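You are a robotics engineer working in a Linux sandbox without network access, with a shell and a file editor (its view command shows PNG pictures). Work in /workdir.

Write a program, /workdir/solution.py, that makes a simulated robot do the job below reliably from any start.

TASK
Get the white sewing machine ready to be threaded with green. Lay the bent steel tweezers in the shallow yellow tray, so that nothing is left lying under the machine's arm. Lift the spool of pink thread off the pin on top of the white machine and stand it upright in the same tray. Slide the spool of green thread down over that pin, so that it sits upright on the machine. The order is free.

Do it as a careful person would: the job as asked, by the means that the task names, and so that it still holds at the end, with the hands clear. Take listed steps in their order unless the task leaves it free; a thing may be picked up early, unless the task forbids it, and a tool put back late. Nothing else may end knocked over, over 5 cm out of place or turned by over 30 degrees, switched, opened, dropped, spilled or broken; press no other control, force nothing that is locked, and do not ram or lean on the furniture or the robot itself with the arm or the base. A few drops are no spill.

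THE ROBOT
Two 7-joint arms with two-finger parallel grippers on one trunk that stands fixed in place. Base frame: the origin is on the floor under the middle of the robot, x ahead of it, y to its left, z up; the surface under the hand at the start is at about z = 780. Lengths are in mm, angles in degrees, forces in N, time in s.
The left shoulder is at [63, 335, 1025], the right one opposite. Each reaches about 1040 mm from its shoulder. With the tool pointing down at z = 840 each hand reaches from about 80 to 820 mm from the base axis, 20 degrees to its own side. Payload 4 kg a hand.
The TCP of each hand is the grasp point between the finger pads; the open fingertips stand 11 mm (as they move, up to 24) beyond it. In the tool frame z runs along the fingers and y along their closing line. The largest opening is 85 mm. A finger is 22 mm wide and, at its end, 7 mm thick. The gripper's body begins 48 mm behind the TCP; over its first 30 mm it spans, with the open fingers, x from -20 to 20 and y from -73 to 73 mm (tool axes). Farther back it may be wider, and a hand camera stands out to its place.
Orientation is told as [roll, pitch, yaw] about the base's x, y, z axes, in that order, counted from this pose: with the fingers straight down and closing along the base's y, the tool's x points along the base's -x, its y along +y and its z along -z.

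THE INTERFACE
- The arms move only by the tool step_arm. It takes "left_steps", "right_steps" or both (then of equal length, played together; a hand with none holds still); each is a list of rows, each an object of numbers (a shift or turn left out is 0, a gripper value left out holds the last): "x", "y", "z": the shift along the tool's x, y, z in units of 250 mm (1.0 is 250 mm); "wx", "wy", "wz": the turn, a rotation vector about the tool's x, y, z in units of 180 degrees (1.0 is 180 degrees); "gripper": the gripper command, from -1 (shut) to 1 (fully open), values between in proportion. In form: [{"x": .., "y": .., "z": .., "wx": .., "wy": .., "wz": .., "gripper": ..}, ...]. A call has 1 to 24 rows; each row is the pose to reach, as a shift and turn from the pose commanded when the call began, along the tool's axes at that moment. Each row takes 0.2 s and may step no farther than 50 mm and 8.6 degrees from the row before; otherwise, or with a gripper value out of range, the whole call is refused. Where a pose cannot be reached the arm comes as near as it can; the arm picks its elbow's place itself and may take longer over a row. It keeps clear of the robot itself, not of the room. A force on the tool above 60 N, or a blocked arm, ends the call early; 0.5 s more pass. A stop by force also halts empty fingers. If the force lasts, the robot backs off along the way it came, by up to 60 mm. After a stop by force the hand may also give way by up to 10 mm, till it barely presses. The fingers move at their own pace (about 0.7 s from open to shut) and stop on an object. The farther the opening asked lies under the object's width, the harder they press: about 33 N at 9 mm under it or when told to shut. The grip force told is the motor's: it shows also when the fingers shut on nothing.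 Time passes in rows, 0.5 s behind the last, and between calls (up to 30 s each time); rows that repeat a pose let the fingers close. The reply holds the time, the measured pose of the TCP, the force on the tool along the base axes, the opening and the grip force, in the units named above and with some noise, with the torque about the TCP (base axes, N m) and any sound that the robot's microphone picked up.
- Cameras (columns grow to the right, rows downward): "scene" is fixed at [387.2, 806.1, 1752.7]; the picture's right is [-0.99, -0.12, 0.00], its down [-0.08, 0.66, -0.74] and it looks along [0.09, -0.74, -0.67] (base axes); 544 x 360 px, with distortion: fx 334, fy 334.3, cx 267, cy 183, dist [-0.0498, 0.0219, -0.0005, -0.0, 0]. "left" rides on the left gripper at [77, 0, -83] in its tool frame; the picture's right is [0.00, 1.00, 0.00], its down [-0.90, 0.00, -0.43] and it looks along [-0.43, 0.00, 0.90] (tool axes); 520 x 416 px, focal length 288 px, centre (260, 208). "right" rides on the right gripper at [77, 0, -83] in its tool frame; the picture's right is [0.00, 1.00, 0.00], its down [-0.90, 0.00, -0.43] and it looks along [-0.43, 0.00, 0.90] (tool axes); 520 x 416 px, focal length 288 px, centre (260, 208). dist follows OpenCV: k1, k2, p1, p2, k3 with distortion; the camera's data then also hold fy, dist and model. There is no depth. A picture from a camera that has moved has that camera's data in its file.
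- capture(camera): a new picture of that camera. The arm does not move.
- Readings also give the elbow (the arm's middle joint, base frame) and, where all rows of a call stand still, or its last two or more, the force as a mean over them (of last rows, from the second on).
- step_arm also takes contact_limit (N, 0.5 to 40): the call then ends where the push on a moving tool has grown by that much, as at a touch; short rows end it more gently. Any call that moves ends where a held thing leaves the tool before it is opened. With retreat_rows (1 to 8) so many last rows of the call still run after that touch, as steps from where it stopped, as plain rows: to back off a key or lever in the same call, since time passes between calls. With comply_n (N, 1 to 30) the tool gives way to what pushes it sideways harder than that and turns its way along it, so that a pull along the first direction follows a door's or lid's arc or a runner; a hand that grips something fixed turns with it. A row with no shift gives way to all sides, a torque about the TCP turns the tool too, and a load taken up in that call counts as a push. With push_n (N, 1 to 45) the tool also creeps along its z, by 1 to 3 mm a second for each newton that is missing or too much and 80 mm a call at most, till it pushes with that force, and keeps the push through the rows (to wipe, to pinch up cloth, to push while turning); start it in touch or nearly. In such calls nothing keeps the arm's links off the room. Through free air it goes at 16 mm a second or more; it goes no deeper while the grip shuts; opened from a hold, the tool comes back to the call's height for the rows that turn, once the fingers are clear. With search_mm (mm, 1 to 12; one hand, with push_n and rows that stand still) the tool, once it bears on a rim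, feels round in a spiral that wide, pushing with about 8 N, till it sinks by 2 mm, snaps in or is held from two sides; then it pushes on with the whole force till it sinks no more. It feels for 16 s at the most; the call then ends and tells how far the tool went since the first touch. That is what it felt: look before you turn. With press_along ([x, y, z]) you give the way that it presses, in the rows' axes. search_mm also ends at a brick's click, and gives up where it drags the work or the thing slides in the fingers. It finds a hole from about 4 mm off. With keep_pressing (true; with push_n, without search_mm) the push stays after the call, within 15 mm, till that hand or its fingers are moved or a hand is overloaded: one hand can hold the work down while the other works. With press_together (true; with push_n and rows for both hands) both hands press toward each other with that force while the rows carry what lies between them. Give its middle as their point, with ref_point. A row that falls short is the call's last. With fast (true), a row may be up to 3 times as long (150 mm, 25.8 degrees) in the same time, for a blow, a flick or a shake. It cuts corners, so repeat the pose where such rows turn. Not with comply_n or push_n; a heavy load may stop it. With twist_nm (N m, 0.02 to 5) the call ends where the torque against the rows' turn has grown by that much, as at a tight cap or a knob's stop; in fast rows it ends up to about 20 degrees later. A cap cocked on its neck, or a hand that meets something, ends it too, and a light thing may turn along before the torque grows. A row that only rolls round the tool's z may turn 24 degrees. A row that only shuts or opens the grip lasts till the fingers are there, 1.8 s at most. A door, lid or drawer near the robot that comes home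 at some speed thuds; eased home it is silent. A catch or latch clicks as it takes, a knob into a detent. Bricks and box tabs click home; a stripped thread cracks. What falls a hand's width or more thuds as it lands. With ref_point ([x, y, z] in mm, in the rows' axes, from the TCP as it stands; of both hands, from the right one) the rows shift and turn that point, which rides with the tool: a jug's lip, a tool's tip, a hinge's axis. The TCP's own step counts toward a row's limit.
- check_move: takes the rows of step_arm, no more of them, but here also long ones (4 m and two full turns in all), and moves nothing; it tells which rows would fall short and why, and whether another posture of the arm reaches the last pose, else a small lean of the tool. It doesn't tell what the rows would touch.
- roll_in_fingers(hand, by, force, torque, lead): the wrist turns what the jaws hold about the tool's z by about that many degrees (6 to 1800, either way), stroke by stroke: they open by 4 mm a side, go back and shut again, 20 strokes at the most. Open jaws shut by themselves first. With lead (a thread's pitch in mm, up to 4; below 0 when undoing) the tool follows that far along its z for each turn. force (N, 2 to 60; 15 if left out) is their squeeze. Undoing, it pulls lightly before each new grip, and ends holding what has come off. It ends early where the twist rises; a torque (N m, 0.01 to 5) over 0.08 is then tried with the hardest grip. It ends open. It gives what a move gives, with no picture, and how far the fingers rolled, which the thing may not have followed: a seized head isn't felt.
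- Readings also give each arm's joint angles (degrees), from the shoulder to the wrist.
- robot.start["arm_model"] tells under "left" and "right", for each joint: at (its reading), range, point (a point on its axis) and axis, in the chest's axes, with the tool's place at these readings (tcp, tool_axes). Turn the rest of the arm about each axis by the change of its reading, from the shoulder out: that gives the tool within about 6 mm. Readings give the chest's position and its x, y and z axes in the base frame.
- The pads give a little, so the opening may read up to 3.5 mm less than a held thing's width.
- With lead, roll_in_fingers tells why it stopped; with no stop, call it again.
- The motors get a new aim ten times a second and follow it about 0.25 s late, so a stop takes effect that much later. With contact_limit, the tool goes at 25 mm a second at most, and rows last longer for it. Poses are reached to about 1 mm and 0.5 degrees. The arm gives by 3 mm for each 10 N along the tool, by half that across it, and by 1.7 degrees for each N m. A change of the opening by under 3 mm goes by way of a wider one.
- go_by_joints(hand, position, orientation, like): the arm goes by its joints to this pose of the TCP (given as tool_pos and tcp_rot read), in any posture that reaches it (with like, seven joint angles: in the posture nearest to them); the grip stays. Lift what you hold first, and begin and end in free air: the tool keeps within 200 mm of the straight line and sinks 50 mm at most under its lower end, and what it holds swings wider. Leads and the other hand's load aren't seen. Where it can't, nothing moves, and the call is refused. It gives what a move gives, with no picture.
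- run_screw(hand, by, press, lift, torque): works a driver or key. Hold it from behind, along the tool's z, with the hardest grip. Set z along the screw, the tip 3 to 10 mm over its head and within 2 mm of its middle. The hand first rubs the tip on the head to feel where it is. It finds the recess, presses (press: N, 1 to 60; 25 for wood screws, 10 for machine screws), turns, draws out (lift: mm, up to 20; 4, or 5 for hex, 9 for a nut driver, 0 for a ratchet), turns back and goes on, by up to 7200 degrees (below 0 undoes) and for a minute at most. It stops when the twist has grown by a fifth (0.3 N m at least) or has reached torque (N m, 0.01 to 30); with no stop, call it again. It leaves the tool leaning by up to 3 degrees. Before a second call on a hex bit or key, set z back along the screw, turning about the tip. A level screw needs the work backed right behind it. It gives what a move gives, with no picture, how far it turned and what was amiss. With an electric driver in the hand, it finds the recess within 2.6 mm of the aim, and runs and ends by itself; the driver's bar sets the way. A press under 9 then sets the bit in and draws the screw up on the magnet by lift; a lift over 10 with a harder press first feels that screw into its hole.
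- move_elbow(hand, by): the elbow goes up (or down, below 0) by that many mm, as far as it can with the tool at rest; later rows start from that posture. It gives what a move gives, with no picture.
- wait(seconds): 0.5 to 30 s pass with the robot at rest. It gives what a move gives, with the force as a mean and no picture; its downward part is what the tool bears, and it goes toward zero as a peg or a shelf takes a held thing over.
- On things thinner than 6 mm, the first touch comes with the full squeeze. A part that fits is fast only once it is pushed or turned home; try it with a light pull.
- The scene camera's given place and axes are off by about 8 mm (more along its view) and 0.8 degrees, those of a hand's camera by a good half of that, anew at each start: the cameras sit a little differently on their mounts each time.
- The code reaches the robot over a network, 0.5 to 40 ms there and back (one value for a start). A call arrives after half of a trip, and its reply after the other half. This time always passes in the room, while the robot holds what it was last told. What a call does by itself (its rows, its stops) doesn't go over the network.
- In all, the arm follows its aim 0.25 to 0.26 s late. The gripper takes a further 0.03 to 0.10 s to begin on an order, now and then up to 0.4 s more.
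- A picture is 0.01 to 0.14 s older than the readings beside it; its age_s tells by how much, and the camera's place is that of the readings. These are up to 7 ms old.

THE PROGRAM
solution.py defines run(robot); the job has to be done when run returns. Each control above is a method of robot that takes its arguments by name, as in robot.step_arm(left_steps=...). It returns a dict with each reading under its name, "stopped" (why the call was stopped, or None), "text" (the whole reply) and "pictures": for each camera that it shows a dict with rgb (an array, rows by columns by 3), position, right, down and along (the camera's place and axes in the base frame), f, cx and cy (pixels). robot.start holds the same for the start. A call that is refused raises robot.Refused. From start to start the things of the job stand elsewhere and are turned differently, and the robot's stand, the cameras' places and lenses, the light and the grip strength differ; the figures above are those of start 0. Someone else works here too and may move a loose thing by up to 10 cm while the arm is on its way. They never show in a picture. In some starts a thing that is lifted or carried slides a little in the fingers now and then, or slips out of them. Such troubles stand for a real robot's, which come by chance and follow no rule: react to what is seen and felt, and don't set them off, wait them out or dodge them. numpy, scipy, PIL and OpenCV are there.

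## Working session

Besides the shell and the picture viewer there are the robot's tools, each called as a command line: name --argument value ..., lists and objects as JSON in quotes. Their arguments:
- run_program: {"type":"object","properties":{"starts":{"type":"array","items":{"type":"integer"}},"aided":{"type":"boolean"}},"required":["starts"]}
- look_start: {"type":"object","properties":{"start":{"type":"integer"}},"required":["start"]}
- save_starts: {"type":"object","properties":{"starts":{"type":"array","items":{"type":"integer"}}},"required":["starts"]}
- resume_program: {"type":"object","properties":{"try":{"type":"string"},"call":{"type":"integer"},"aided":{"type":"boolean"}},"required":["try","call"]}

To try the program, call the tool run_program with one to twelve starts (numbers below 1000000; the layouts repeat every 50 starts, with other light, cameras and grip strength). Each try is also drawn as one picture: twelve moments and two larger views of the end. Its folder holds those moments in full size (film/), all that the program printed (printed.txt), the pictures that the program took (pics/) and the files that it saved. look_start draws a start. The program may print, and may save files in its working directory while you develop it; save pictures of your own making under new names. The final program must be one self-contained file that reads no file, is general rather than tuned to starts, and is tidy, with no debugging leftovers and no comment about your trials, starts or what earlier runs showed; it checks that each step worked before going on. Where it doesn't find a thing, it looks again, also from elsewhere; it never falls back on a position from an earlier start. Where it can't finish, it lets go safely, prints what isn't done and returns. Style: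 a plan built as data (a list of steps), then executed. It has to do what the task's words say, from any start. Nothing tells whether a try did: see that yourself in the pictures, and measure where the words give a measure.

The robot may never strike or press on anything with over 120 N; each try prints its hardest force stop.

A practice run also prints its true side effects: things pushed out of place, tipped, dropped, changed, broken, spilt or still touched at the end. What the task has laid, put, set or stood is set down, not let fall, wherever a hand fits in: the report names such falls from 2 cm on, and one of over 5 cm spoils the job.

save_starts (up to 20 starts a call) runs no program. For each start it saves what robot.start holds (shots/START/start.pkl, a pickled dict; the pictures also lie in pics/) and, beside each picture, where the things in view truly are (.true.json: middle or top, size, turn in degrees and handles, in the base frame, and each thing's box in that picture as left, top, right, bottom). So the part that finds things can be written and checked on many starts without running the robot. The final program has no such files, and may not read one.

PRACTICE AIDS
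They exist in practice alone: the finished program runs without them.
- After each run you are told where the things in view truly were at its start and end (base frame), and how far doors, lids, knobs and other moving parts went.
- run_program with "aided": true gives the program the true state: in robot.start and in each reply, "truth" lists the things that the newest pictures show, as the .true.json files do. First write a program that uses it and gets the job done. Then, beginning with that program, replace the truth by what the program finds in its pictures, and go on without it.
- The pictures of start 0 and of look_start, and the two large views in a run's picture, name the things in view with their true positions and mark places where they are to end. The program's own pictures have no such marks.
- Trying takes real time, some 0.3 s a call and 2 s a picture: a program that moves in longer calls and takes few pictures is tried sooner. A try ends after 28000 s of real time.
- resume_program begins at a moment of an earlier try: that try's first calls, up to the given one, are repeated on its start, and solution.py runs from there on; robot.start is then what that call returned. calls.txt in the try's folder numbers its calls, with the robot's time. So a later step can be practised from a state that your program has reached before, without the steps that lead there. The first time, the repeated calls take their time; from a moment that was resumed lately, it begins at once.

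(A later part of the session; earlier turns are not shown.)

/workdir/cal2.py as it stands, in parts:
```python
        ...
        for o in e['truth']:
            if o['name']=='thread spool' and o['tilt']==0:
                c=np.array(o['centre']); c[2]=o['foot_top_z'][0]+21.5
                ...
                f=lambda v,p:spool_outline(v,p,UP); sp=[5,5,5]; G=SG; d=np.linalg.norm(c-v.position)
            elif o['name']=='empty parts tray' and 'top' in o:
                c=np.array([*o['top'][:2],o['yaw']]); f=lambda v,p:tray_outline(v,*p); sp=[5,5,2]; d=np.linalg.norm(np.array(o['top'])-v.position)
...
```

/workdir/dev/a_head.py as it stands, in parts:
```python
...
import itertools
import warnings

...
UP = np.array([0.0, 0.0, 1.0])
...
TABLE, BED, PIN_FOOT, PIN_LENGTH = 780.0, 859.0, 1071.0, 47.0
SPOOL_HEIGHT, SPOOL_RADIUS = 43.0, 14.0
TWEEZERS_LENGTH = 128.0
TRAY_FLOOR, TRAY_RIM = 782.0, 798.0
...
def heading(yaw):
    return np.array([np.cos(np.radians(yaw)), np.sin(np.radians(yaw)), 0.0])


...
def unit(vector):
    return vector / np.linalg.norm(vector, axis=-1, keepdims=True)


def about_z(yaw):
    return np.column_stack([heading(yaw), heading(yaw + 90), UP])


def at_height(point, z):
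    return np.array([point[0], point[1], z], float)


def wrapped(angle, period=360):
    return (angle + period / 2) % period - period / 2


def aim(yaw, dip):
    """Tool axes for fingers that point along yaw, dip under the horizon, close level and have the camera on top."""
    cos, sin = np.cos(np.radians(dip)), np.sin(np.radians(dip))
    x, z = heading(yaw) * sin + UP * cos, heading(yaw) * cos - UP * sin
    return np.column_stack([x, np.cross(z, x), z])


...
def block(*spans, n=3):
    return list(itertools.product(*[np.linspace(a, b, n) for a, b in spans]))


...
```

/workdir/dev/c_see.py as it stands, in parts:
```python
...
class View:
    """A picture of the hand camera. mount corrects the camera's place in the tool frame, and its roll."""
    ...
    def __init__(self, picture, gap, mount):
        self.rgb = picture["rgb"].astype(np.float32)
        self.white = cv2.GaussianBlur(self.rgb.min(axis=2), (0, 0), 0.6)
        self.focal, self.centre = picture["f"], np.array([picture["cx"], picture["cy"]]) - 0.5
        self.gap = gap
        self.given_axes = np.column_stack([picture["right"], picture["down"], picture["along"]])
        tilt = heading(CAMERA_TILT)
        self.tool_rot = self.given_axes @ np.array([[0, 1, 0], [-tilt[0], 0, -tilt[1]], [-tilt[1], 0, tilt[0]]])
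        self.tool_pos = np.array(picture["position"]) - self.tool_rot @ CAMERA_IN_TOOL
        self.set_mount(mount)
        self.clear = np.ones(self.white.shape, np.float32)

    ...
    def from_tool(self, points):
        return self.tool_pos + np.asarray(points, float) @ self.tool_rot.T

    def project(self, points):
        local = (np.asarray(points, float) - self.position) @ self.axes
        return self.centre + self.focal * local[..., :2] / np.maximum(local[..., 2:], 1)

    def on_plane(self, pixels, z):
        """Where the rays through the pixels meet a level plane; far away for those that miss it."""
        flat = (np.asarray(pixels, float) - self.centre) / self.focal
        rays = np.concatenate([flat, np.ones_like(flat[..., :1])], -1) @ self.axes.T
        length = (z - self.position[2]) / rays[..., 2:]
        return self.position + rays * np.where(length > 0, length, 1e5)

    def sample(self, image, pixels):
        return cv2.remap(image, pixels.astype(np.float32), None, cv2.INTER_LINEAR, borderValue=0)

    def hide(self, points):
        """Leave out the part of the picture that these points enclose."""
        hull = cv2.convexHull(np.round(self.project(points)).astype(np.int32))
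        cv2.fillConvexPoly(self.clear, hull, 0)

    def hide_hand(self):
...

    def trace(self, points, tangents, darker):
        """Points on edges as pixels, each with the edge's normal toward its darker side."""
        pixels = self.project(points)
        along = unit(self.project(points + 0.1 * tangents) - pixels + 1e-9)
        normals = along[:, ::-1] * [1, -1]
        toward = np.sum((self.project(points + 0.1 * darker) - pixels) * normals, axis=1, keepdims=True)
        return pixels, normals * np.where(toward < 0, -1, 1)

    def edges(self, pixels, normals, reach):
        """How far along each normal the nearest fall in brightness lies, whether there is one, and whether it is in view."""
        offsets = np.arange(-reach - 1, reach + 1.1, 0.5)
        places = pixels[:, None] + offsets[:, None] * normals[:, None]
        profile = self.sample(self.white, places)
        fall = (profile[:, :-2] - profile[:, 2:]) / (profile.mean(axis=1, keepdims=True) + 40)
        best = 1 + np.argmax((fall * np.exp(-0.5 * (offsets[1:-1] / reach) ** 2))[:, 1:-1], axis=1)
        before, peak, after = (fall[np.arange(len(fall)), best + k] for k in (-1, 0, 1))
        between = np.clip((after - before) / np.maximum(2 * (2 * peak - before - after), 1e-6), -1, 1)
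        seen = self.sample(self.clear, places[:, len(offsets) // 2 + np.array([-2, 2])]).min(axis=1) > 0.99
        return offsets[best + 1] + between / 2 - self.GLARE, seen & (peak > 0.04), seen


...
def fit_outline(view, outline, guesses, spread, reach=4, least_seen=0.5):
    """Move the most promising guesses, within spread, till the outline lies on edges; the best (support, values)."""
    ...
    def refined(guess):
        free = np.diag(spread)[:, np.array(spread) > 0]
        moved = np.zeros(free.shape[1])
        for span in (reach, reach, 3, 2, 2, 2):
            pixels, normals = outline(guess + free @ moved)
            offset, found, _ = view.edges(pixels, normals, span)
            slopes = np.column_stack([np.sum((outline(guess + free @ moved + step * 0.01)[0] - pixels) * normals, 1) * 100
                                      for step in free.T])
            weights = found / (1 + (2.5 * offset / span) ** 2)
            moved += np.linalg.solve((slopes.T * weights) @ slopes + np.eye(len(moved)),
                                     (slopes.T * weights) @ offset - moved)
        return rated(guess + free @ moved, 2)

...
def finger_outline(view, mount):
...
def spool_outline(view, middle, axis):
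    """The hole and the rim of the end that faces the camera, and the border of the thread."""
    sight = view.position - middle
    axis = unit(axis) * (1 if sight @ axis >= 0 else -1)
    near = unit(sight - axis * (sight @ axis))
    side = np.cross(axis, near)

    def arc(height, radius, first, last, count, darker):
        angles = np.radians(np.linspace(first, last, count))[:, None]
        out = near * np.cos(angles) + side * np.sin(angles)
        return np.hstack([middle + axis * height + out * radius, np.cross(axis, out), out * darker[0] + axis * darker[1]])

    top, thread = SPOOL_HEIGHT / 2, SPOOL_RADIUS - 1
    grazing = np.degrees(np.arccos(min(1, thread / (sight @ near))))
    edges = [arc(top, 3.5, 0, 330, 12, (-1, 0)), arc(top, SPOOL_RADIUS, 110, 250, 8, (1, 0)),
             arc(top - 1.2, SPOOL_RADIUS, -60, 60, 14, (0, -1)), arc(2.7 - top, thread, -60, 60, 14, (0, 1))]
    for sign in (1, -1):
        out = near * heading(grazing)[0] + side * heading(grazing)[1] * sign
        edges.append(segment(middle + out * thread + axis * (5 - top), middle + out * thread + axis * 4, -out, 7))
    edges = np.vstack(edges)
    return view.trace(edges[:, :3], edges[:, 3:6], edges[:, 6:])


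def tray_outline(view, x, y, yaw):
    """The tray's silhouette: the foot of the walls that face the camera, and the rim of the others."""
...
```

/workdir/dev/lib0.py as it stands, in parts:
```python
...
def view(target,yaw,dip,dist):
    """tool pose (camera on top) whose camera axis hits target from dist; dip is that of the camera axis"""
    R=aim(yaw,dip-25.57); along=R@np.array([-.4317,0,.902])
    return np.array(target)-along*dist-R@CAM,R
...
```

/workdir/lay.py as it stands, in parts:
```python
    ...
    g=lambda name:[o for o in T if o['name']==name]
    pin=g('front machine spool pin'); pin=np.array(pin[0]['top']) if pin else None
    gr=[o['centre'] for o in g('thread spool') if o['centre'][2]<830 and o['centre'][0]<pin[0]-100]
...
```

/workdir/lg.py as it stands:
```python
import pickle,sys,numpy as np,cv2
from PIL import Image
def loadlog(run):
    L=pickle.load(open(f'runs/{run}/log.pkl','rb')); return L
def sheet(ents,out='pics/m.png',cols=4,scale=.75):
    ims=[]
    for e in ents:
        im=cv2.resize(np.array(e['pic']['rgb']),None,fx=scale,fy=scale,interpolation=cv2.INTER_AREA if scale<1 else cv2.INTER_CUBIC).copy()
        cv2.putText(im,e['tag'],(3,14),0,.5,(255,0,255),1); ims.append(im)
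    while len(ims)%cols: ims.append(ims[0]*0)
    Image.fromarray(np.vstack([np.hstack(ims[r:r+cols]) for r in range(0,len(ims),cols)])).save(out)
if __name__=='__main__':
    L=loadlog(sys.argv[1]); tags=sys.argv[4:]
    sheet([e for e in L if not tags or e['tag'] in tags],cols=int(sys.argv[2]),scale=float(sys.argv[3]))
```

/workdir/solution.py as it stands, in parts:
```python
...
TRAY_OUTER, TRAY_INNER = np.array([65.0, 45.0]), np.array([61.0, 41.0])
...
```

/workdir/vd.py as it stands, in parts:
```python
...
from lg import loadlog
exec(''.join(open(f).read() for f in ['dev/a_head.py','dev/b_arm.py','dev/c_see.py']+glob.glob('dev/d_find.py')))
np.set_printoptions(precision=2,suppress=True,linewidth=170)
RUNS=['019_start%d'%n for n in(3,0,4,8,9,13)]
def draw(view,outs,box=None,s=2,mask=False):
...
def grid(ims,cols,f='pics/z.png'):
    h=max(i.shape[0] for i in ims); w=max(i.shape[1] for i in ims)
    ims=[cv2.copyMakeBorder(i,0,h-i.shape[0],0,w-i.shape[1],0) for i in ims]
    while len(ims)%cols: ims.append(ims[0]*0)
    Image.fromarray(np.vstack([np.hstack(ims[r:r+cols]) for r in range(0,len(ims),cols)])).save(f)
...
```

View /workdir/pics/z.png

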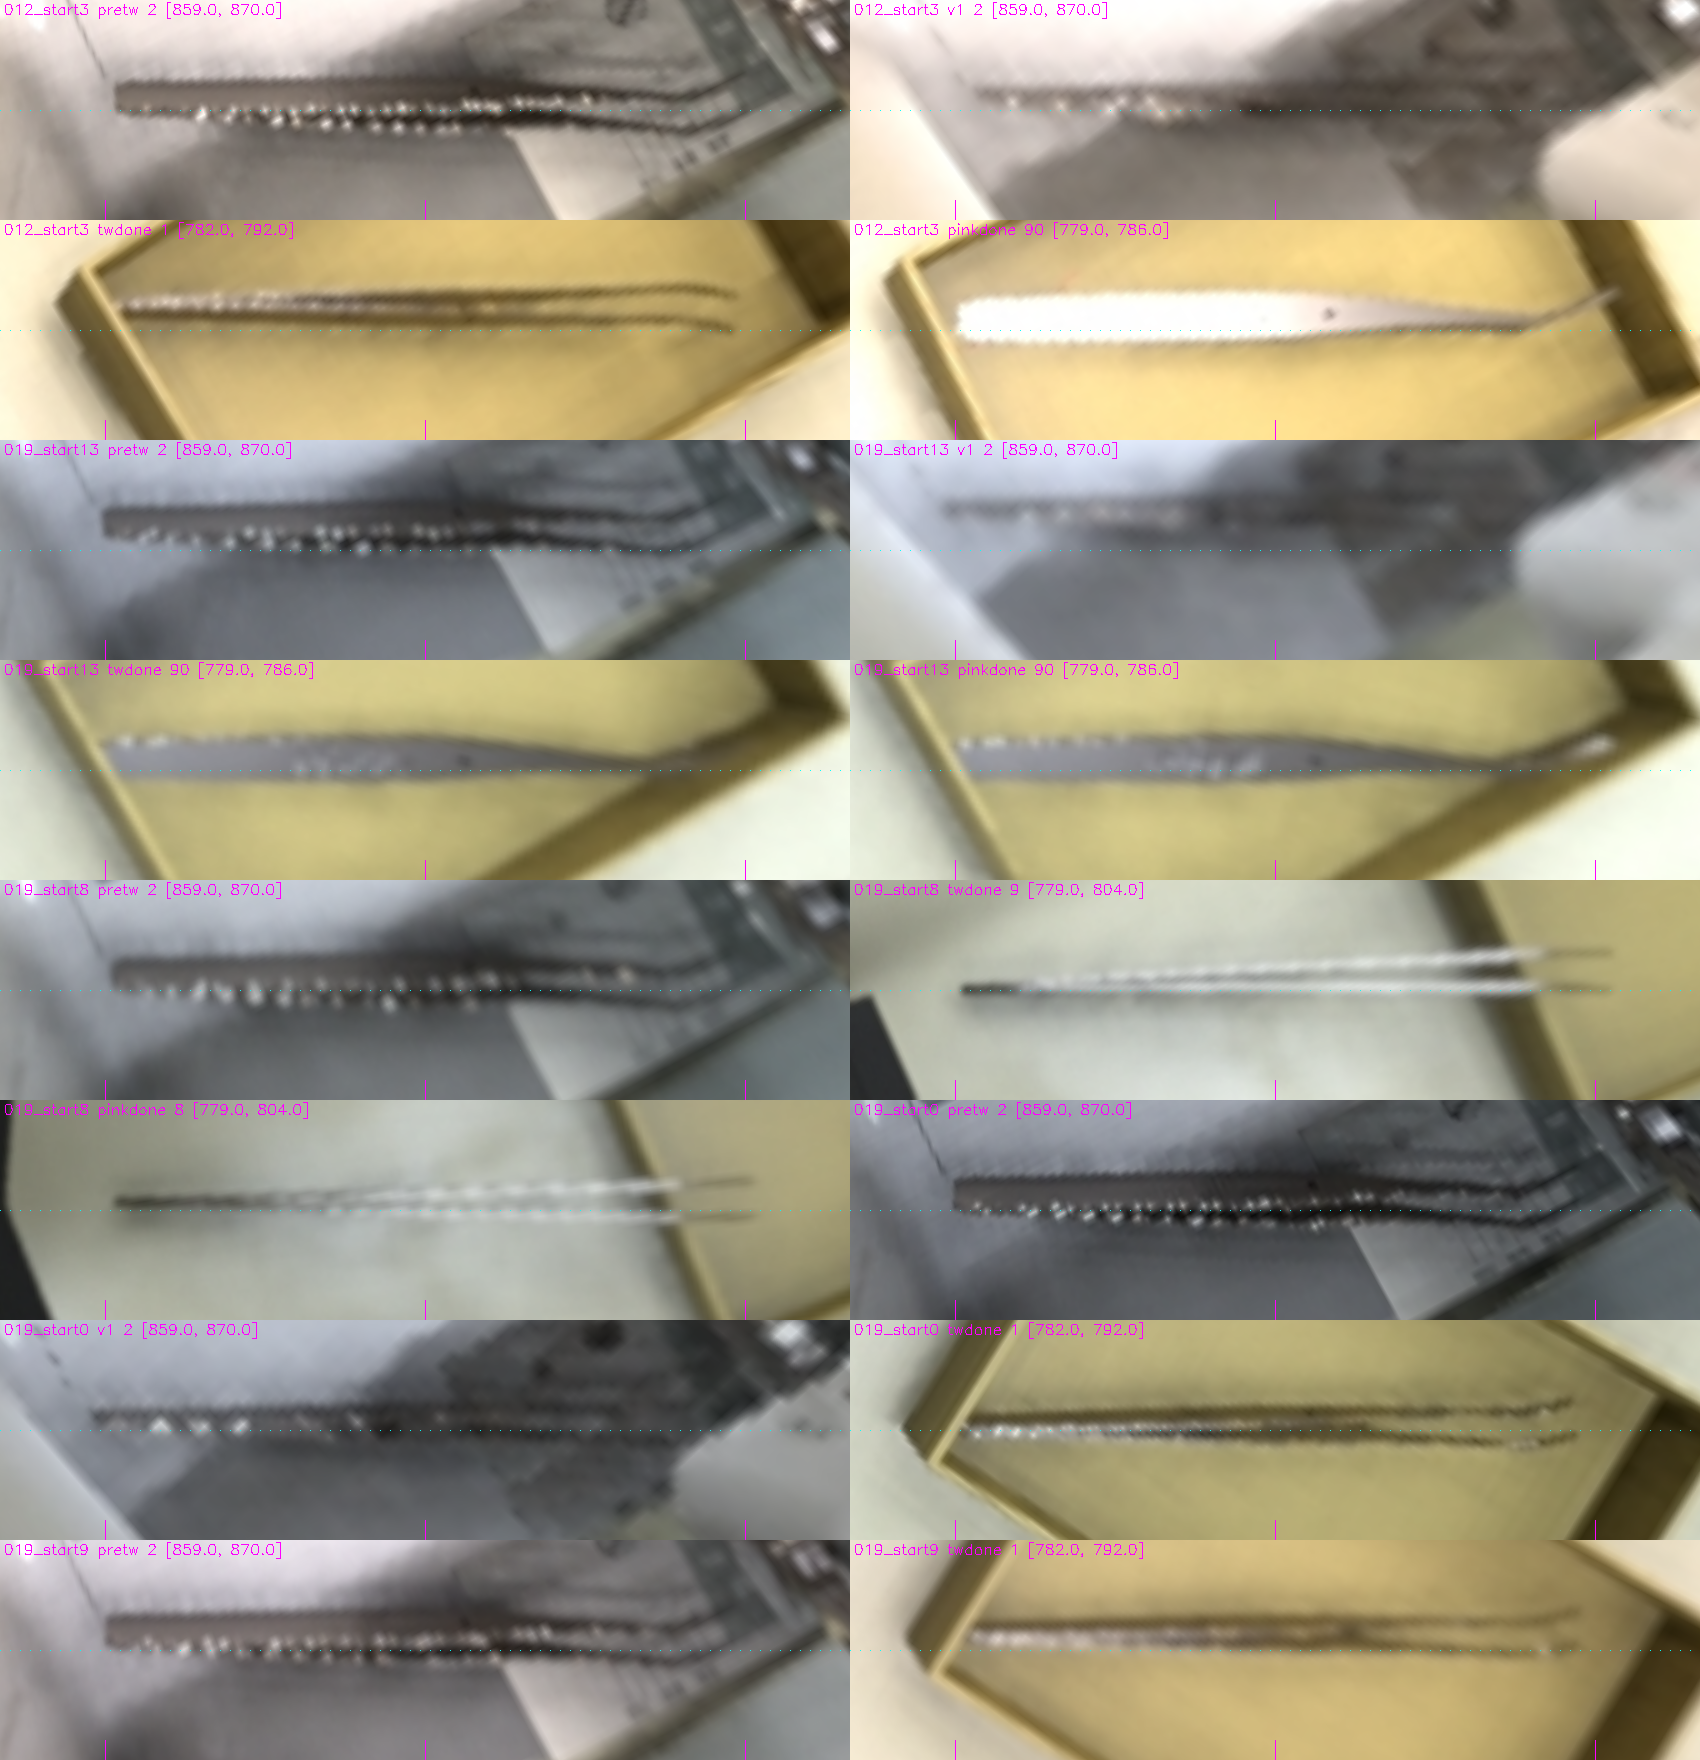

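```bash
cd /workdir && cat > dev/d_find.py <<'E'
# ---------------------------------------------------------------- finding things

Spool = namedtuple("Spool", "middle axis")
Tray = namedtuple("Tray", "middle yaw")
Tweezers = namedtuple("Tweezers", "middle yaw")


def colour_mask(view, colour, paleness=0.7):
    red, green, blue = cv2.GaussianBlur(view.rgb, (0, 0), 0.8).transpose(2, 0, 1)
    if colour == "pink":
        mask = (red > 1.6 * green + 8) & (blue > 0.75 * green) & (blue < red)
    elif colour == "green":
        mask = (green > 1.1 * red + 2) & (green > 1.15 * blue + 1) & (red < 130)
    else:
        mask = (blue < paleness * green) & (red > 0.92 * green) & (red < 1.45 * green) & (green > 30)
    return (mask & (view.clear > 0)).astype(np.uint8)


def blobs(mask, least):
    """The pixels of each patch of a mask."""
    count, labels, stats, _ = cv2.connectedComponentsWithStats(mask)
    return [np.argwhere(labels == k)[:, ::-1] for k in range(1, count) if stats[k, cv2.CC_STAT_AREA] >= least]


def find_mount(view):
    """How the camera sits on the hand, from the outline of the fingertips."""
    guesses = [(x, y, z, 0) for x in range(-9, 10, 3) for y in range(-10, 11, 2) for z in (-5, 0, 5)]
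    share, mount = fit_outline(view, lambda values: finger_outline(view, values), guesses, [5, 5, 5, 0.5])
    return mount if share > 0.5 else None


def thread_share(view, mask, spool):
    """How much of the thread that faces the camera has the colour."""
    sight = view.position - spool.middle
    axis = spool.axis * np.sign(sight @ spool.axis)
    near = unit(sight - axis * (sight @ axis))
    points = [spool.middle + 13 * (near * np.cos(a) + np.cross(axis, near) * np.sin(a)) + axis * height
              for a in (-0.6, 0, 0.6) for height in (-11, -6, -1, 4)]
    return float(view.sample(mask.astype(np.float32), view.project(points)[None]).mean())


def find_spools(view, colour, levels, rests):
    """Spools of a colour that stand or lie on one of the levels, best first; rests(point, level) says where they can."""
    mask, found = colour_mask(view, colour), []
    for pixels, level in itertools.product(blobs(mask, 8), levels):
        places = [view.on_plane(pixels.mean(axis=0), level + height) for height in (14, 0, 7, 21)]
        pixel = np.linalg.norm(places[0] - view.position) / view.focal
        if not rests(places[0], level) or not 50 < len(pixels) * pixel ** 2 < 2600:
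            continue
        standing = [np.r_[place[:2], level + SPOOL_HEIGHT / 2, UP] for place in places]
        lying = [np.r_[places[0] + heading(yaw) * shift, heading(yaw)] for yaw in range(0, 180, 15) for shift in (-4, 0, 4)]
        fits = [fit_outline(view, lambda v: spool_outline(view, v[:3], v[3:]), guesses, spread, reach=4 + 2 // pixel)
                for guesses, spread in ((standing, [10, 10, 0.3, 0, 0, 0]), (lying, [10, 10, 0.5, 0.3, 0.3, 0]))]
        share, values = max(fits, key=lambda fit: fit[0])
        spool = Spool(values[:3], unit(values[3:]))
        if share > 0.5 and thread_share(view, mask, spool) > 0.5:
            found.append((share, spool))
    return [spool for _, spool in sorted(found, key=lambda item: -item[0])]


def find_held_spool(view, expected):
    """The spool between the fingers, in the tool frame."""
    tilts = [Rot.from_euler("y", angle, degrees=True).apply(expected.axis) for angle in range(-30, 31, 6)]
    guesses = [np.r_[expected.middle + [x, 0, z], axis] for x in (-8, -4, 0, 3) for z in (-4, 0, 4, 8) for axis in tilts]
    share, values = fit_outline(view, lambda v: spool_outline(view, view.from_tool(v[:3]), view.tool_rot @ v[3:]),
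                                guesses, [6, 1, 6, 0.2, 0.01, 0.2], reach=8)
    return Spool(values[:3], unit(values[3:])) if share > 0.55 else None


def find_tray(view, last=None):
    """The tray, also where only a corner of it shows at the place where it was last seen."""
    def outline(values):
        return tray_outline(view, *values)

    def yellow_share(values):
        floor = at_height(values, TRAY_FLOOR) + np.array(block((-58, 58), (-38, 38), (0, 0), n=7)) @ about_z(values[2]).T
        pixels = view.project(floor)[None]
        return view.sample(yellow, pixels).sum() / max(view.sample(view.clear, pixels).sum(), 1)

    yellow, fits = colour_mask(view, "yellow", 0.82).astype(np.float32), []
    if last:
        guesses = [(last.middle[0] + x, last.middle[1] + y, last.yaw) for x in (0, -5, 5) for y in (0, -5, 5)]
        fits.append(fit_outline(view, outline, guesses, [6, 6, 3], reach=5, least_seen=0.25))
    for paleness in (0.6, 0.7, 0.78):
        for pixels in blobs(cv2.morphologyEx(colour_mask(view, "yellow", paleness), cv2.MORPH_CLOSE, np.ones((5, 5))), 150):
            middle, size, yaw = cv2.minAreaRect(view.on_plane(pixels, TABLE + 9)[:, :2].astype(np.float32))
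            if 50 < min(size) < 125 and 90 < max(size) < 170:
                guesses = [(middle[0] + x, middle[1] + y, yaw + turn + 90 * k) for k in (0, 1) for turn in (0, -6, 6)
                           for x in (0, -7, 7) for y in (0, -7, 7)]
                fits.append(fit_outline(view, outline, guesses, [10, 10, 8], least_seen=0.6))
    fits = [fit for fit in fits if fit[0] > 0.6 and yellow_share(fit[1]) > 0.5]
    values = max(fits, key=lambda fit: fit[0], default=(0, None))[1]
    return None if values is None else Tray(at_height(values, TRAY_FLOOR), values[2])


def find_tweezers(view, around, reach, rests):
    """The best strip of the tweezers' size that stands out from the level surface round a point, and how clearly."""
    steps = np.arange(-reach, reach + 1.0)
    points = around + np.stack(np.meshgrid(steps, steps, [3.0]), -1)[:, :, 0]
    pixels = view.project(points)
    flat = view.sample(view.rgb, pixels)
    ground = cv2.medianBlur(flat.astype(np.uint8), 25).astype(np.float32)
    contrast = np.abs(flat - ground).max(axis=2) / (ground.mean(axis=2) + 30)
    possible = rests(points, around[2]).astype(np.float32)
    seen = possible * (view.sample(view.clear, pixels) > 0.99) * (ground.max(axis=2) > 45)
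    marks = seen * contrast ** 2 / (contrast ** 2 + 0.1 ** 2)
    half, best = int(TWEEZERS_LENGTH / 2), (0, None)
    for yaw in np.arange(0, 180, 2.0):
        turn = cv2.getRotationMatrix2D((reach, reach), yaw, 1)
        mark, see, can = (cv2.warpAffine(image, turn, image.shape) for image in (marks, seen, possible))
        band, known = (cv2.blur(image, (1, 9)) for image in (mark, see))
        ridge = np.minimum(band - np.maximum(np.roll(band, 10, 0), np.roll(band, -10, 0)), 0.45)
        quarter = cv2.blur(ridge, (half // 2 + 1, 3))
        quarters = [np.roll(quarter, shift * half // 4, 1) for shift in (-3, -1, 1, 3)]
        beyond = np.maximum(cv2.blur(ridge, (13, 3)), 0)
        score = np.mean(quarters, 0) + 0.5 * np.minimum(quarters[1], quarters[2]) + 0.25 * np.min(quarters, 0)
        score -= 0.25 * (np.roll(beyond, half + 7, 1) + np.roll(beyond, -half - 7, 1))
        score *= (cv2.blur(known, (2 * half + 1, 1)) > 0.6) & (cv2.blur(can, (2 * half + 1, 1)) > 0.93)
        row, column = np.unravel_index(score.argmax(), score.shape)
        if score[row, column] > best[0]:
            middle = around + about_z(yaw) @ [column - reach, row - reach, 0]
            best = float(score[row, column]), Tweezers(middle, yaw)
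    return best


E
sed -i 's/^import warnings$/import warnings\nfrom collections import namedtuple/' dev/a_head.py
cat > tv1.py <<'E'
from vd import *
import time,sys
runs=sys.argv[1:] or RUNS+['012_start3']
for r in runs:
    L=loadlog(r); e=[e for e in L if e['tag']=='twdone'][0]; m=find_mount(View(e['pic'],e['gap'],np.zeros(4)))
    pin=np.array([o['top'] for o in L[0]['truth'] if o['name']=='front machine spool pin'][0]); out=[]
    for e in L:
        v=View(e['pic'],e['gap'],m); v.hide_hand(); s=e['tag']+':'
        T=[o for o in e['truth'] if o['name']=='thread spool' and o['centre'][0]<pin[0]+100]
        if 20<e['gap']<30:
            o=min(T,key=lambda o:np.linalg.norm(o['centre']-v.tool_pos)); ex=Spool(np.array([-6.,0,9]),aim(0,30).T@UP)
            h=find_held_spool(v,ex)
            if h is None: s+=' held MISS'
            else:
                a=v.tool_rot@h.axis; s+=' held %s tilt %.1f/%d'%(np.round(v.from_tool(h.middle)-o['centre'],1),np.degrees(np.arccos(a[2])),o['tilt'])
                v.hide(v.from_tool(h.middle+np.array(block((-24,24),(-15,15),(-22,22),n=2))))
        else:
          for c in('pink','green'):
            for sp in find_spools(v,c,[TABLE,PIN_FOOT],lambda p,l:p[0]<pin[0]+80 and p[1]<pin[1]+560 and p[0]>0):
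                o=min(T,key=lambda o:np.linalg.norm(o['centre']-sp.middle),default={'centre':[0,0,0]}); s+=' %s%s%s'%(c[0],np.round(sp.middle-o['centre'],1)[:2],'' if sp.axis[2]>.9 else 'LY')
        t=[o for o in e['truth'] if o['name']=='empty parts tray' and 'top' in o]
        if t:
            t=t[0]
            for last in(None,Tray(np.array(t['top'])+[3,2,0],t['yaw']+1)):
                f=find_tray(v,last)
                if f: s+=' %s%s'%('T' if last is None else 't',np.round(np.r_[(f.middle-t['top'])[:2],wrapped(f.yaw-t['yaw'],180)],1)); break
        out.append(s)
    print(r,' | '.join(out).replace('[ ','[').replace('  ',' '))
E
time OMP_NUM_THREADS=1 python3 tv1.py 019_start0 019_start8 012_start3
```

```text
019_start0 v0: p[-1.5 -1.3] T[288.4 254.8 -86.6] | table: g[2. -2.3] T[1.8 -4.7 -0. ] | v1: p[1.2 -0.4] | pretw: | twout: | pretray: T[0.3 -1.6 0.2] | abovetray: | overtray: t[1.9 -0.8 0.1] | twdone: T[1.7 -0.9 0.4] | prepink: p[0.7 0.1] | atpink: | pinkheld: held [1.4 1. -2.8] tilt 1.0/0 | pinbare: held [0.2 0.2 -0.8] tilt 3.4/0 | pretray2: held [0.6 -0.8 -0.1] tilt 5.7/2 T[0.5 -1.5 0.3] | overtray2: held [1.1 1.3 -1.8] tilt 1.1/0 T[308.1 269.4 -85.9] | pinkdone: p[2.1 1.4] T[-0.2 -1.2 0.2] | seegreen: p[4.2 5.2] g[1.6 0.1] T[1.1 -0.6 0.3] | pregreen: p[4.6 5. ] g[1.3 0.2] T[1. 0. 0.2] | atgreen: p[5.9 7.2] T[0. -0.1 -0.6] | greenheld: held [1. -0.6 -0.6] tilt 3.4/0 T[1.2 -0.4 0.1] | prepin: held [-0.5 0.3 -0.5] tilt 3.0/0 | overpin: held [1.5 0.7 -1.9] tilt 0.9/0 | down: held [1.7 0.4 -2.7] tilt 0.7/0 | end: g[1.3 -0. ]
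019_start8 v0: p[2.4 0.2] T[312.8 284.2  4.5] | table: T[0.1 0.2 0.1] | v1: p[2. 0.3] | pretw: | twout: | pretray: T[-0.4 -0.6 -0. ] | abovetray: t[-0.3 -1.  0.1] | overtray: T[306. 261.1 -86. ] | twdone: T[0.1 -0.6 -0. ] | prepink: p[0.8 0.7] | atpink: | pinkheld: held [1.5 0.4 -2.5] tilt nan/0 | pinbare: held [0. -0.2 -0.3] tilt 2.6/0 | pretray2: held [-0.  0.3 -2.8] tilt 14.2/14 T[-0.2 -0.1 -0.1] | overtray2: held [1.2 0.8 -2.8] tilt nan/0 T[291.1 277.3  4.3] | pinkdone: p[0.5 2.7] T[0.2 -0.3 -0.1] | seegreen: g[0.3 0.9] t[0.4 0.2 0.3] | pregreen: p[0.8 10.6] g[0.3 0.4] T[0.1 0.3 -0.2] | atgreen: t[3. 0.3 0.1] | greenheld: held [0.7 0.3 -1.2] tilt 2.8/0 T[0.1 0.5 -0.1] | prepin: held [-0.3 -0.2 -1.1] tilt 2.3/5 | overpin: held [1.6 0.1 -2.2] tilt 4.3/5 | down: held [-4.2 -0.8 2.7] tilt 5.3/5
012_start3 v0: p[5.7 3.5] T[321.1 297.6  4.4] | table: g[-2.  4.1] T[-2.3 7.1 -0.1] | v1: p[2.5 1.2] | pretw: | twout: T[923.2 -297.3  -1.8] | pretray: T[-1.5 1.2 -0.2] | abovetray: t[-0.3 0.2 0.4] | overtray: T[308. 265.2 -86.3] | twdone: T[-1.  1.4 0.2] | prepink: p[1.8 1.1] | atpink: | pinkheld: held [2. -0.2 -3. ] tilt 0.3/0 | pinbare: held [0.9 -0.1 -1.3] tilt 2.6/0 | pretray2: held [0.9 -0.3 -1.9] tilt 16.8/15 T[-1.  1.6 -0.3] | overtray2: held [1.4 1.7 -3.2] tilt 0.4/0 T[284.3 282.1  3.3] | pinkdone: p[-1.1 3.3]LY T[-1.3 1.6 0.1] | seegreen: p[-2.3 14.7]LY g[-0.6 1.5] T[-2.  4.6 0.3] | pregreen: p[-2.5 8. ]LY T[-1.6 3.1 0.4] | atgreen: T[-0.4 2.8 0.1] | greenheld: held [1.1 0. -2.1] tilt 2.4/0 T[-1.7 2.4 0.4] | prepin: held [0.7 -0.3 -1.4] tilt 2.6/0 | overpin: held [1.8 0.4 -3. ] tilt 1.1/0 | down: held [1.4 -0.1 -2. ] tilt 0.9/0/workdir/tv1.py:15: RuntimeWarning: invalid value encountered in arccos
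  a=v.tool_rot@h.axis; s+=' held %s tilt %.1f/%d'%(np.round(v.from_tool(h.middle)-o['centre'],1),np.degrees(np.arccos(a[2])),o['tilt'])

real	1m21.367s
user	1m20.995s
sys	0m0.531s
```

```bash
cd /workdir && python3 - <<'E'
from vd import *
ims=[]
for r,tags in [('012_start3',['pregreen','seegreen','pinbare','prepin']),('019_start8',['pregreen','greenheld','prepin','down']),('019_start0',['pregreen','pinbare','prepin','overpin'])]:
    L={e['tag']:e for e in loadlog(r)}; m=find_mount(View(L['twdone']['pic'],L['twdone']['gap'],np.zeros(4)))
    for t in tags:
        e=L[t]; v=View(e['pic'],e['gap'],m); v.hide_hand()
        o=min([o for o in e['truth'] if o['name']=='thread spool'],key=lambda o:np.linalg.norm(o['centre']-v.tool_pos)); c=np.array(o['centre'])
        if e['gap']<30:
            h=find_held_spool(v,Spool(np.array([-6.,0,9]),aim(0,30).T@UP)); out=spool_outline(v,v.from_tool(h.middle),v.tool_rot@h.axis)
        else:
            sc,p=fit_outline(v,lambda p:spool_outline(v,p,UP),[c],[10,10,.3]); out=spool_outline(v,p,UP); print(t,sc,thread_share(v,colour_mask(v,'green'),Spool(p,UP)),[len(b) for b in blobs(colour_mask(v,'green'),8)])
        u=v.project(c).astype(int); ims.append(draw(v,[out],(u[0]-55,u[1]-65,110,110),4,mask=True))
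grid(ims,4)
E
```

```text
pregreen 0.7628552577671769 0.2252604216337204 [32, 110]
seegreen 0.7960063039144015 1.0 [21, 408]
pregreen 0.7776116233531082 0.9283040165901184 [357]
pregreen 0.8173527578274242 1.0 [408]
```

View /workdir/pics/z.png

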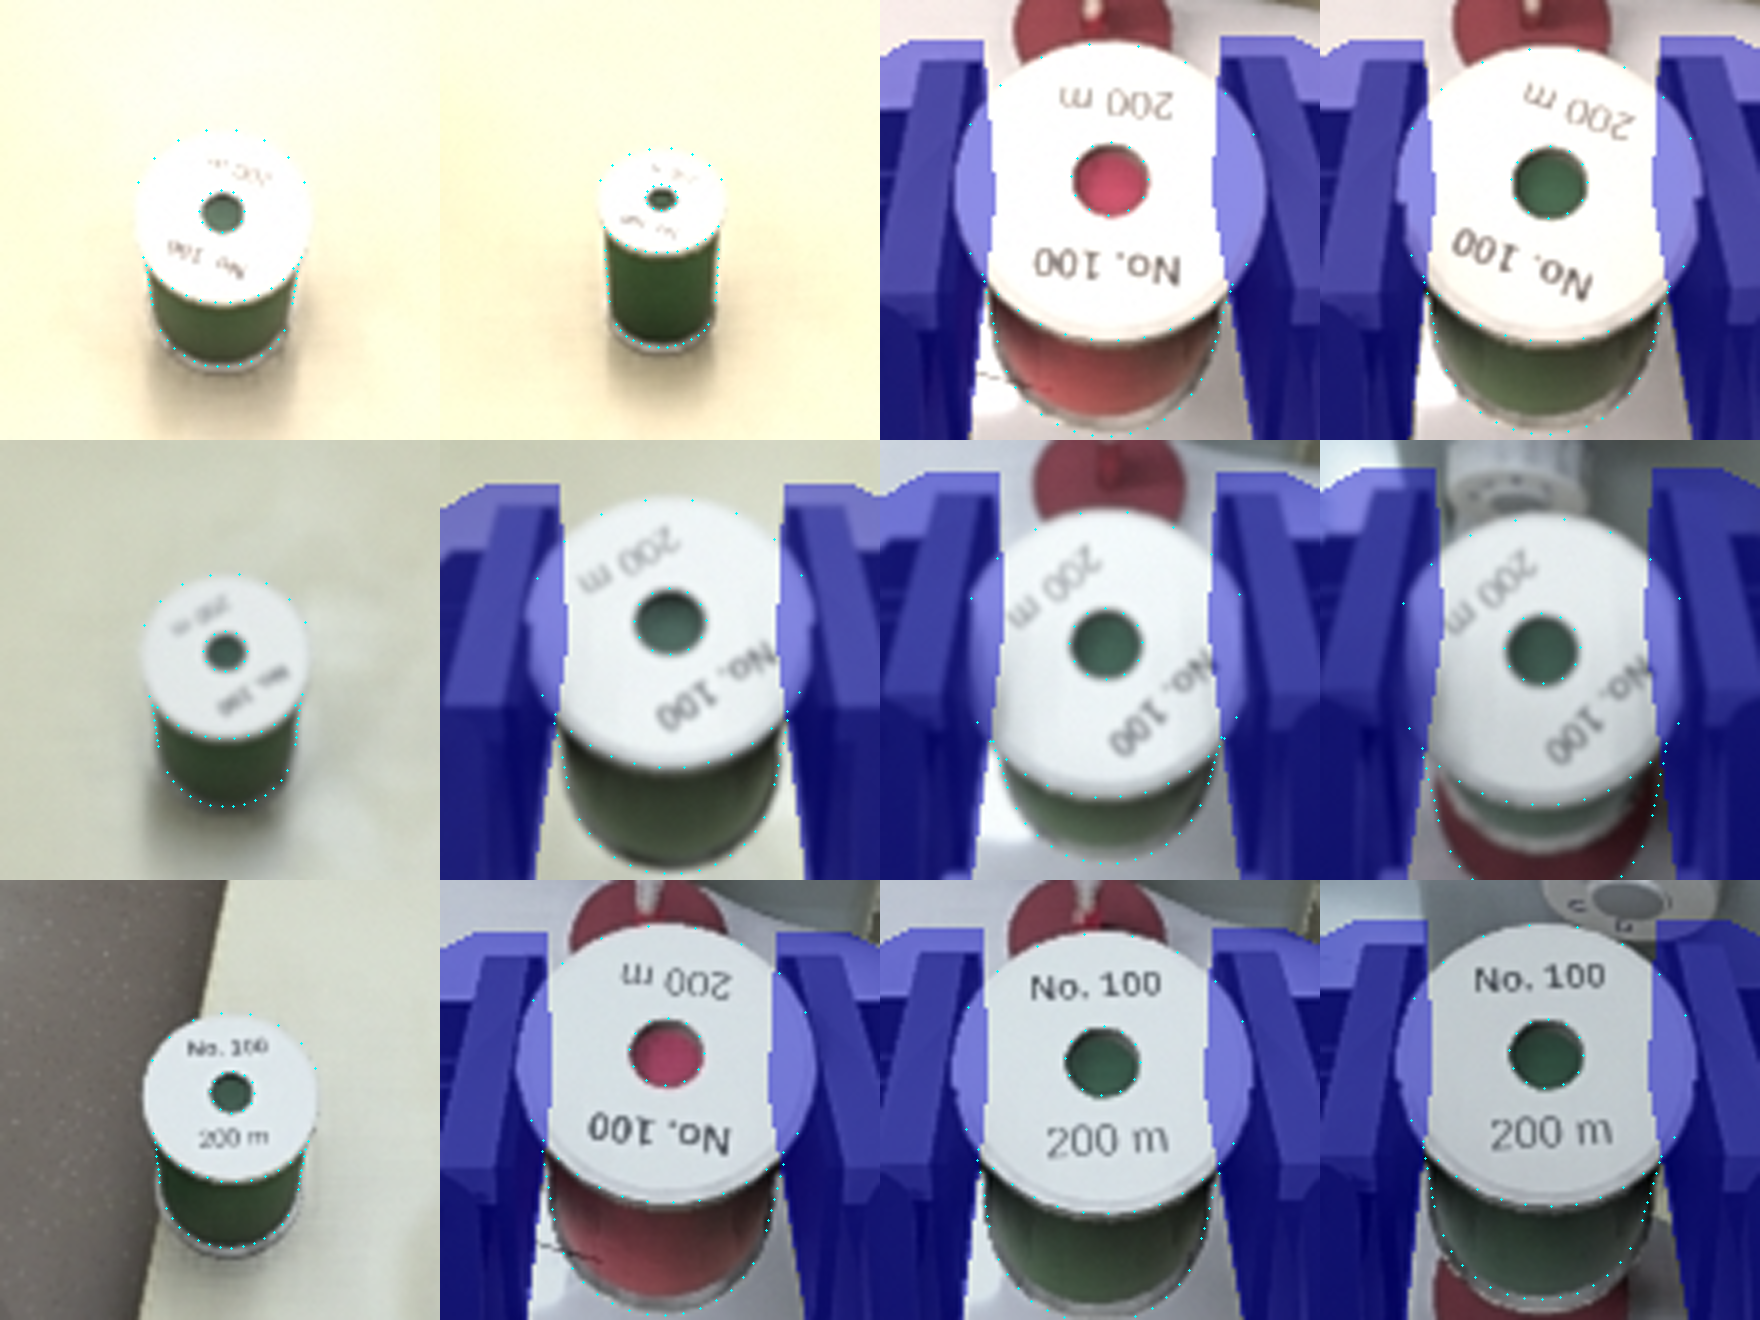

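```bash
cd /workdir && python3 - <<'E'
s=open('dev/c_see.py').read()
s=s.replace("""        self.white = cv2.GaussianBlur(self.rgb.min(axis=2), (0, 0), 0.6)
""","""        self.white = cv2.GaussianBlur(self.rgb.min(axis=2), (0, 0), 0.6)
        red, green, blue = cv2.GaussianBlur(self.rgb, (0, 0), 0.8).transpose(2, 0, 1)
        self.plain = 200 - np.clip(np.maximum(5 * (green - np.maximum(red, blue)) + 30, 1.5 * (red - green) - 10), 0, 200)
""")
s=s.replace("def edges(self, pixels, normals, reach):","def edges(self, pixels, normals, tinted, reach):")
s=s.replace("profile = self.sample(self.white, places)","profile = np.where(np.reshape(tinted, (-1, 1)), self.sample(self.plain, places), self.sample(self.white, places))")
s=s.replace("def trace(self, points, tangents, darker):","def trace(self, points, tangents, darker, tinted=False):")
s=s.replace("return pixels, normals * np.where(toward < 0, -1, 1)","return pixels, normals * np.where(toward < 0, -1, 1), tinted")
s=s.replace("""            pixels, normals = outline(guess + free @ moved)
            offset, found, _ = view.edges(pixels, normals, span)""","""            pixels, normals, tinted = outline(guess + free @ moved)
            offset, found, _ = view.edges(pixels, normals, tinted, span)""")
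s=s.replace("""    edges = np.vstack(edges)
    return view.trace(edges[:, :3], edges[:, 3:6], edges[:, 6:])


def tray""","""    tinted = np.repeat([False, False, False, True, False, False], [len(part) for part in edges])
    edges = np.vstack(edges)
    return view.trace(edges[:, :3], edges[:, 3:6], edges[:, 6:], tinted)


def tray""")
open('dev/c_see.py','w').write(s)
s=open('dev/d_find.py').read()
s=s.replace("(green > 1.1 * red + 2) & (green > 1.15 * blue + 1) & (red < 130)","(green > 1.04 * red + 1) & (green > 1.15 * blue + 1) & (2 * green > 1.17 * (red + blue)) & (red < 130)")
s=s.replace("""    yellow, fits =""","""    def has_walls(values):
        middle, shade = at_height(values, TRAY_FLOOR), []
        for k in range(4):
            out, along = heading(values[2] + 90 * k), heading(values[2] + 90 * k + 90)
            foot = middle + out * TRAY_INNER[k % 2] + along * np.linspace(-30, 30, 9)[:, None]
            wall, floor = view.project(foot + UP * 9)[None], view.project(foot - out * 15)[None]
            seen = view.sample(view.clear, wall) * view.sample(view.clear, floor) > 0.99
            if unit(view.position - foot[4]) @ out < -0.25 and seen.sum() > 2:
                shade.append(np.median((view.sample(view.rgb, wall)[..., 1] / (view.sample(view.rgb, floor)[..., 1] + 1))[seen]))
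        return min(shade, default=1) < 0.8

    yellow, fits =""").replace("yellow_share(fit[1]) > 0.5]","yellow_share(fit[1]) > 0.5 and has_walls(fit[1])]")
open('dev/d_find.py','w').write(s)
E
sed -i 's/np.arccos(a\[2\])/np.arccos(min(1,a[2]))/' tv1.py
(OMP_NUM_THREADS=1 python3 tv1.py 019_start0 019_start8 012_start3 > /tmp/a.txt &  OMP_NUM_THREADS=1 python3 tv1.py 019_start4 019_start9 019_start13 > /tmp/b.txt; wait); cat /tmp/a.txt /tmp/b.txt | sed 's/ [a-z0-9]*: |//g'
```

```text
019_start0 v0: p[-0.9 -1.2] | table: g[1.7 -1.6] T[1.8 -4.7 -0. ] | v1: p[1.4 -0.4] | pretray: T[0.3 -1.6 0.2] | overtray: t[1.9 -0.8 0.1] | twdone: T[1.7 -0.9 0.4] | prepink: p[1. 0.2] | pinkheld: held [1.4 1.1 -2.3] tilt 0.6/0 | pinbare: held [1.6 0.6 -2.2] tilt 0.7/0 | pretray2: held [1.4 0.3 -1.3] tilt 3.2/2 T[0.5 -1.5 0.3] | overtray2: held [1.1 1.3 -1.9] tilt 1.1/0 | pinkdone: p[2.2 1.7] T[-0.2 -1.2 0.2] | seegreen: p[4.5 6. ] g[1.5 0.5] T[1.1 -0.6 0.3] | pregreen: p[5. 5.8] g[1.3 0.4] T[1. 0. 0.2] | atgreen: p[6. 7.7] | greenheld: held [0.7 0.4 -1.3] tilt 1.3/0 T[1.2 -0.4 0.1] | prepin: held [1.  0.5 -2. ] tilt 0.6/0 | overpin: held [0.7 0.4 -1.3] tilt 2.5/0 | down: held [1.6 0.7 -2.5] tilt 0.7/0 | end: g[1.5 0.1]
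019_start8 v0: p[2.4 0.3] | table: T[0.1 0.2 0.1] | v1: p[2.1 0.3] | pretray: T[-0.4 -0.6 -0. ] | overtray: t[-0.6 -1.5 -0.1] | twdone: T[0.1 -0.6 -0. ] | prepink: p[0.8 0.7] | pinkheld: held [1.6 0.5 -2.6] tilt 0.0/0 | pinbare: held [1.4 0.2 -1.7] tilt 0.0/0 | pretray2: held [-0.  0.2 -2.5] tilt 14.2/14 T[-0.2 -0.1 -0.1] | overtray2: held [1.2 0.7 -2.6] tilt 0.0/0 | pinkdone: p[0.5 2.7] T[0.2 -0.3 -0.1] | seegreen: g[0.4 1.1] | pregreen: p[0.9 13.6] g[0.3 0.6] T[0.1 0.3 -0.2] | greenheld: held [0.6 1.4 -2.2] tilt 0.9/0 T[0.1 0.5 -0.1] | prepin: held [0.5 -0.2 -1.7] tilt 4.0/5 | overpin: held [0.8 -0.2 -1.3] tilt 2.7/5 | down: held [-4. -0.8 2.6] tilt 5.0/5
012_start3 v0: p[6. 3.5] | table: g[-1.8 4.6] T[-2.3 7.1 -0.1] | v1: p[2.6 1.2] | pretray: T[-1.5 1.2 -0.2] | overtray: t[-0.5 -0.2 -0. ] | twdone: T[-1.  1.4 0.2] | prepink: p[1.8 1.1] | pinkheld: held [2. -0.1 -2.9] tilt 0.5/0 | pinbare: held [2.  0.1 -2.4] tilt 0.8/0 | pretray2: held [0.9 0.4 -2.9] tilt 14.9/15 T[-1.  1.6 -0.3] | overtray2: held [1.5 1.4 -2.7] tilt 0.0/0 | pinkdone: p[-1.3 2.9]LY T[-1.3 1.6 0.1] | seegreen: g[-0.6 1.6] T[-2.  4.6 0.3] | pregreen: p[-3.1 6.9]LY g[-0.2 1. ] T[-1.6 3.1 0.4] | atgreen: T[-0.4 2.8 0.1] | greenheld: held [1.2 1. -2.6] tilt 0.3/0 T[-1.7 2.4 0.4] | prepin: held [1.9 -0.1 -2.3] tilt 0.3/0 | overpin: held [1.8 0.3 -2.7] tilt 0.9/0 | down: held [1.4 -0.1 -1.9] tilt 0.9/0
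019_start4 v0: p[3.6 -1. ] | table: g[2.9 1.5] T[2.7 -0.3 0.1] | v1: p[3.3 -0.9] | pretray: g[1.2 -0.1] T[0.7 -0.3 0. ] | overtray: t[-0.4 -0.7 0.2] | twdone: T[1.3 -0.1 -0.1] | prepink: p[1.3 0.4] | pinkheld: held [1.5 0.6 -2.1] tilt 0.3/0 | pinbare: held MISS | pretray2: held MISS T[1.  0. -0.2] | overtray2: held MISS | pinkdone: p[1.7 4.2] g[0.8 0.4] T[1.3 0.3 -0.2] | seegreen: p[1.2 7.3] g[0.9 1.4] T[1.5 1.2 -0. ] | pregreen: p[0.8 5.8] g[0.6 0.9] T[1.4 0.8 0. ] | atgreen: p[0.5 6.5] T[1.3 0.7 0.5] | greenheld: held [0.2 0.3 -1.7] tilt 1.5/0 T[1.4 0.3 0. ] | prepin: held [1.  1. -1.4] tilt 0.4/0 | overpin: held [0.8 0.2 -1.9] tilt 1.6/0 | down: held [0.6 1.1 -1.8] tilt 0.6/0 | end: g[1. 0.4]
019_start9 v0: p[0.9 -0.3] | table: g[-1.2 0.4] T[-0.7 -1.6 0.1] | v1: p[0.9 -0.6] | pretray: T[-1.3 -1.4 -0.1] | overtray: t[0.6 -1.9 -0. ] | twdone: T[-0.7 -1.1 0.1] | prepink: p[-0.1 0. ] | pinkheld: held [0. -0.4 -2.1] tilt 0.9/1 | pinbare: held [-0.3 -0.6 -2. ] tilt 0.8/1 | pretray2: held [-0.2 0.2 -2. ] tilt 14.1/13 T[-1.3 -1.4 -0.2] | overtray2: held [-0.3 0.7 -3. ] tilt 0.5/1 | pinkdone: p[-0.3 1.3] T[-1.7 -1.8 -0.2] | seegreen: p[0.7 3.8] g[-0.7 0. ] T[-1.3 -1.7 0.2] | pregreen: g[-0.8 -0.3] | greenheld: held [-0.8 -0.1 -2.6] tilt 1.0/0 | prepin: held [-0.3 -0.2 -1.3] tilt 2.2/3 | overpin: held [-0.2 0.1 -1.5] tilt 2.1/3 | down: held [-0.3 -0.7 -1.8] tilt 2.5/3 | end: g[-0.3 0.3]
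019_start13 v0: p[-15.3  4.6] g[-6.9 6.2] T[-9.  6.1 -0.3] | table: g[-5.7 -3.1] T[-6.7 -8.3 -0.1] | v1: p[-5.1 1.2] | pretray: T[-4.4 -1.7 0.1] | abovetray: t[-2.9 -2.1 -0.1] | overtray: t[-2.3 -2.3 -0.2] | twdone: T[-4.3 -0.9 0.7] | prepink: p[-1.2 0.3] | pinkheld: held [0.4 0.2 -3. ] tilt 0.9/0 | pinbare: held [0.4 -0.5 -1.7] tilt 0.9/0 | pretray2: held [0.2 -0.5 -2.1] tilt 9.5/8 T[-5.1 -1.5 0.1] | overtray2: held [-0.3 -0.5 -1.9] tilt 0.6/1 | pinkdone: p[-1.6 1.5] T[-4.2 -1.6 0.5] | seegreen: p[-1.6 4.3] g[-2.4 -0.6] T[-4.9 -3.6 0.5] | pregreen: p[-2.1 5.2] g[-1.7 -0.4] T[-4.7 -2.  1. ] | atgreen: g[-0.3 -0.3] T[-3.6 -1.6 0.2] | greenheld: held [-0.6 0.3 -2.1] tilt 1.4/0 T[-4.1 -1.1 -0.6] | prepin: held [0.1 0.1 -1.4] tilt 0.7/2 | overpin: held [-0.2 -0.4 -1.7] tilt 1.2/2 | down: held [-3.7 -1.2 1.9] tilt 5.1/2 | end: g[-1.5 0.2]
```

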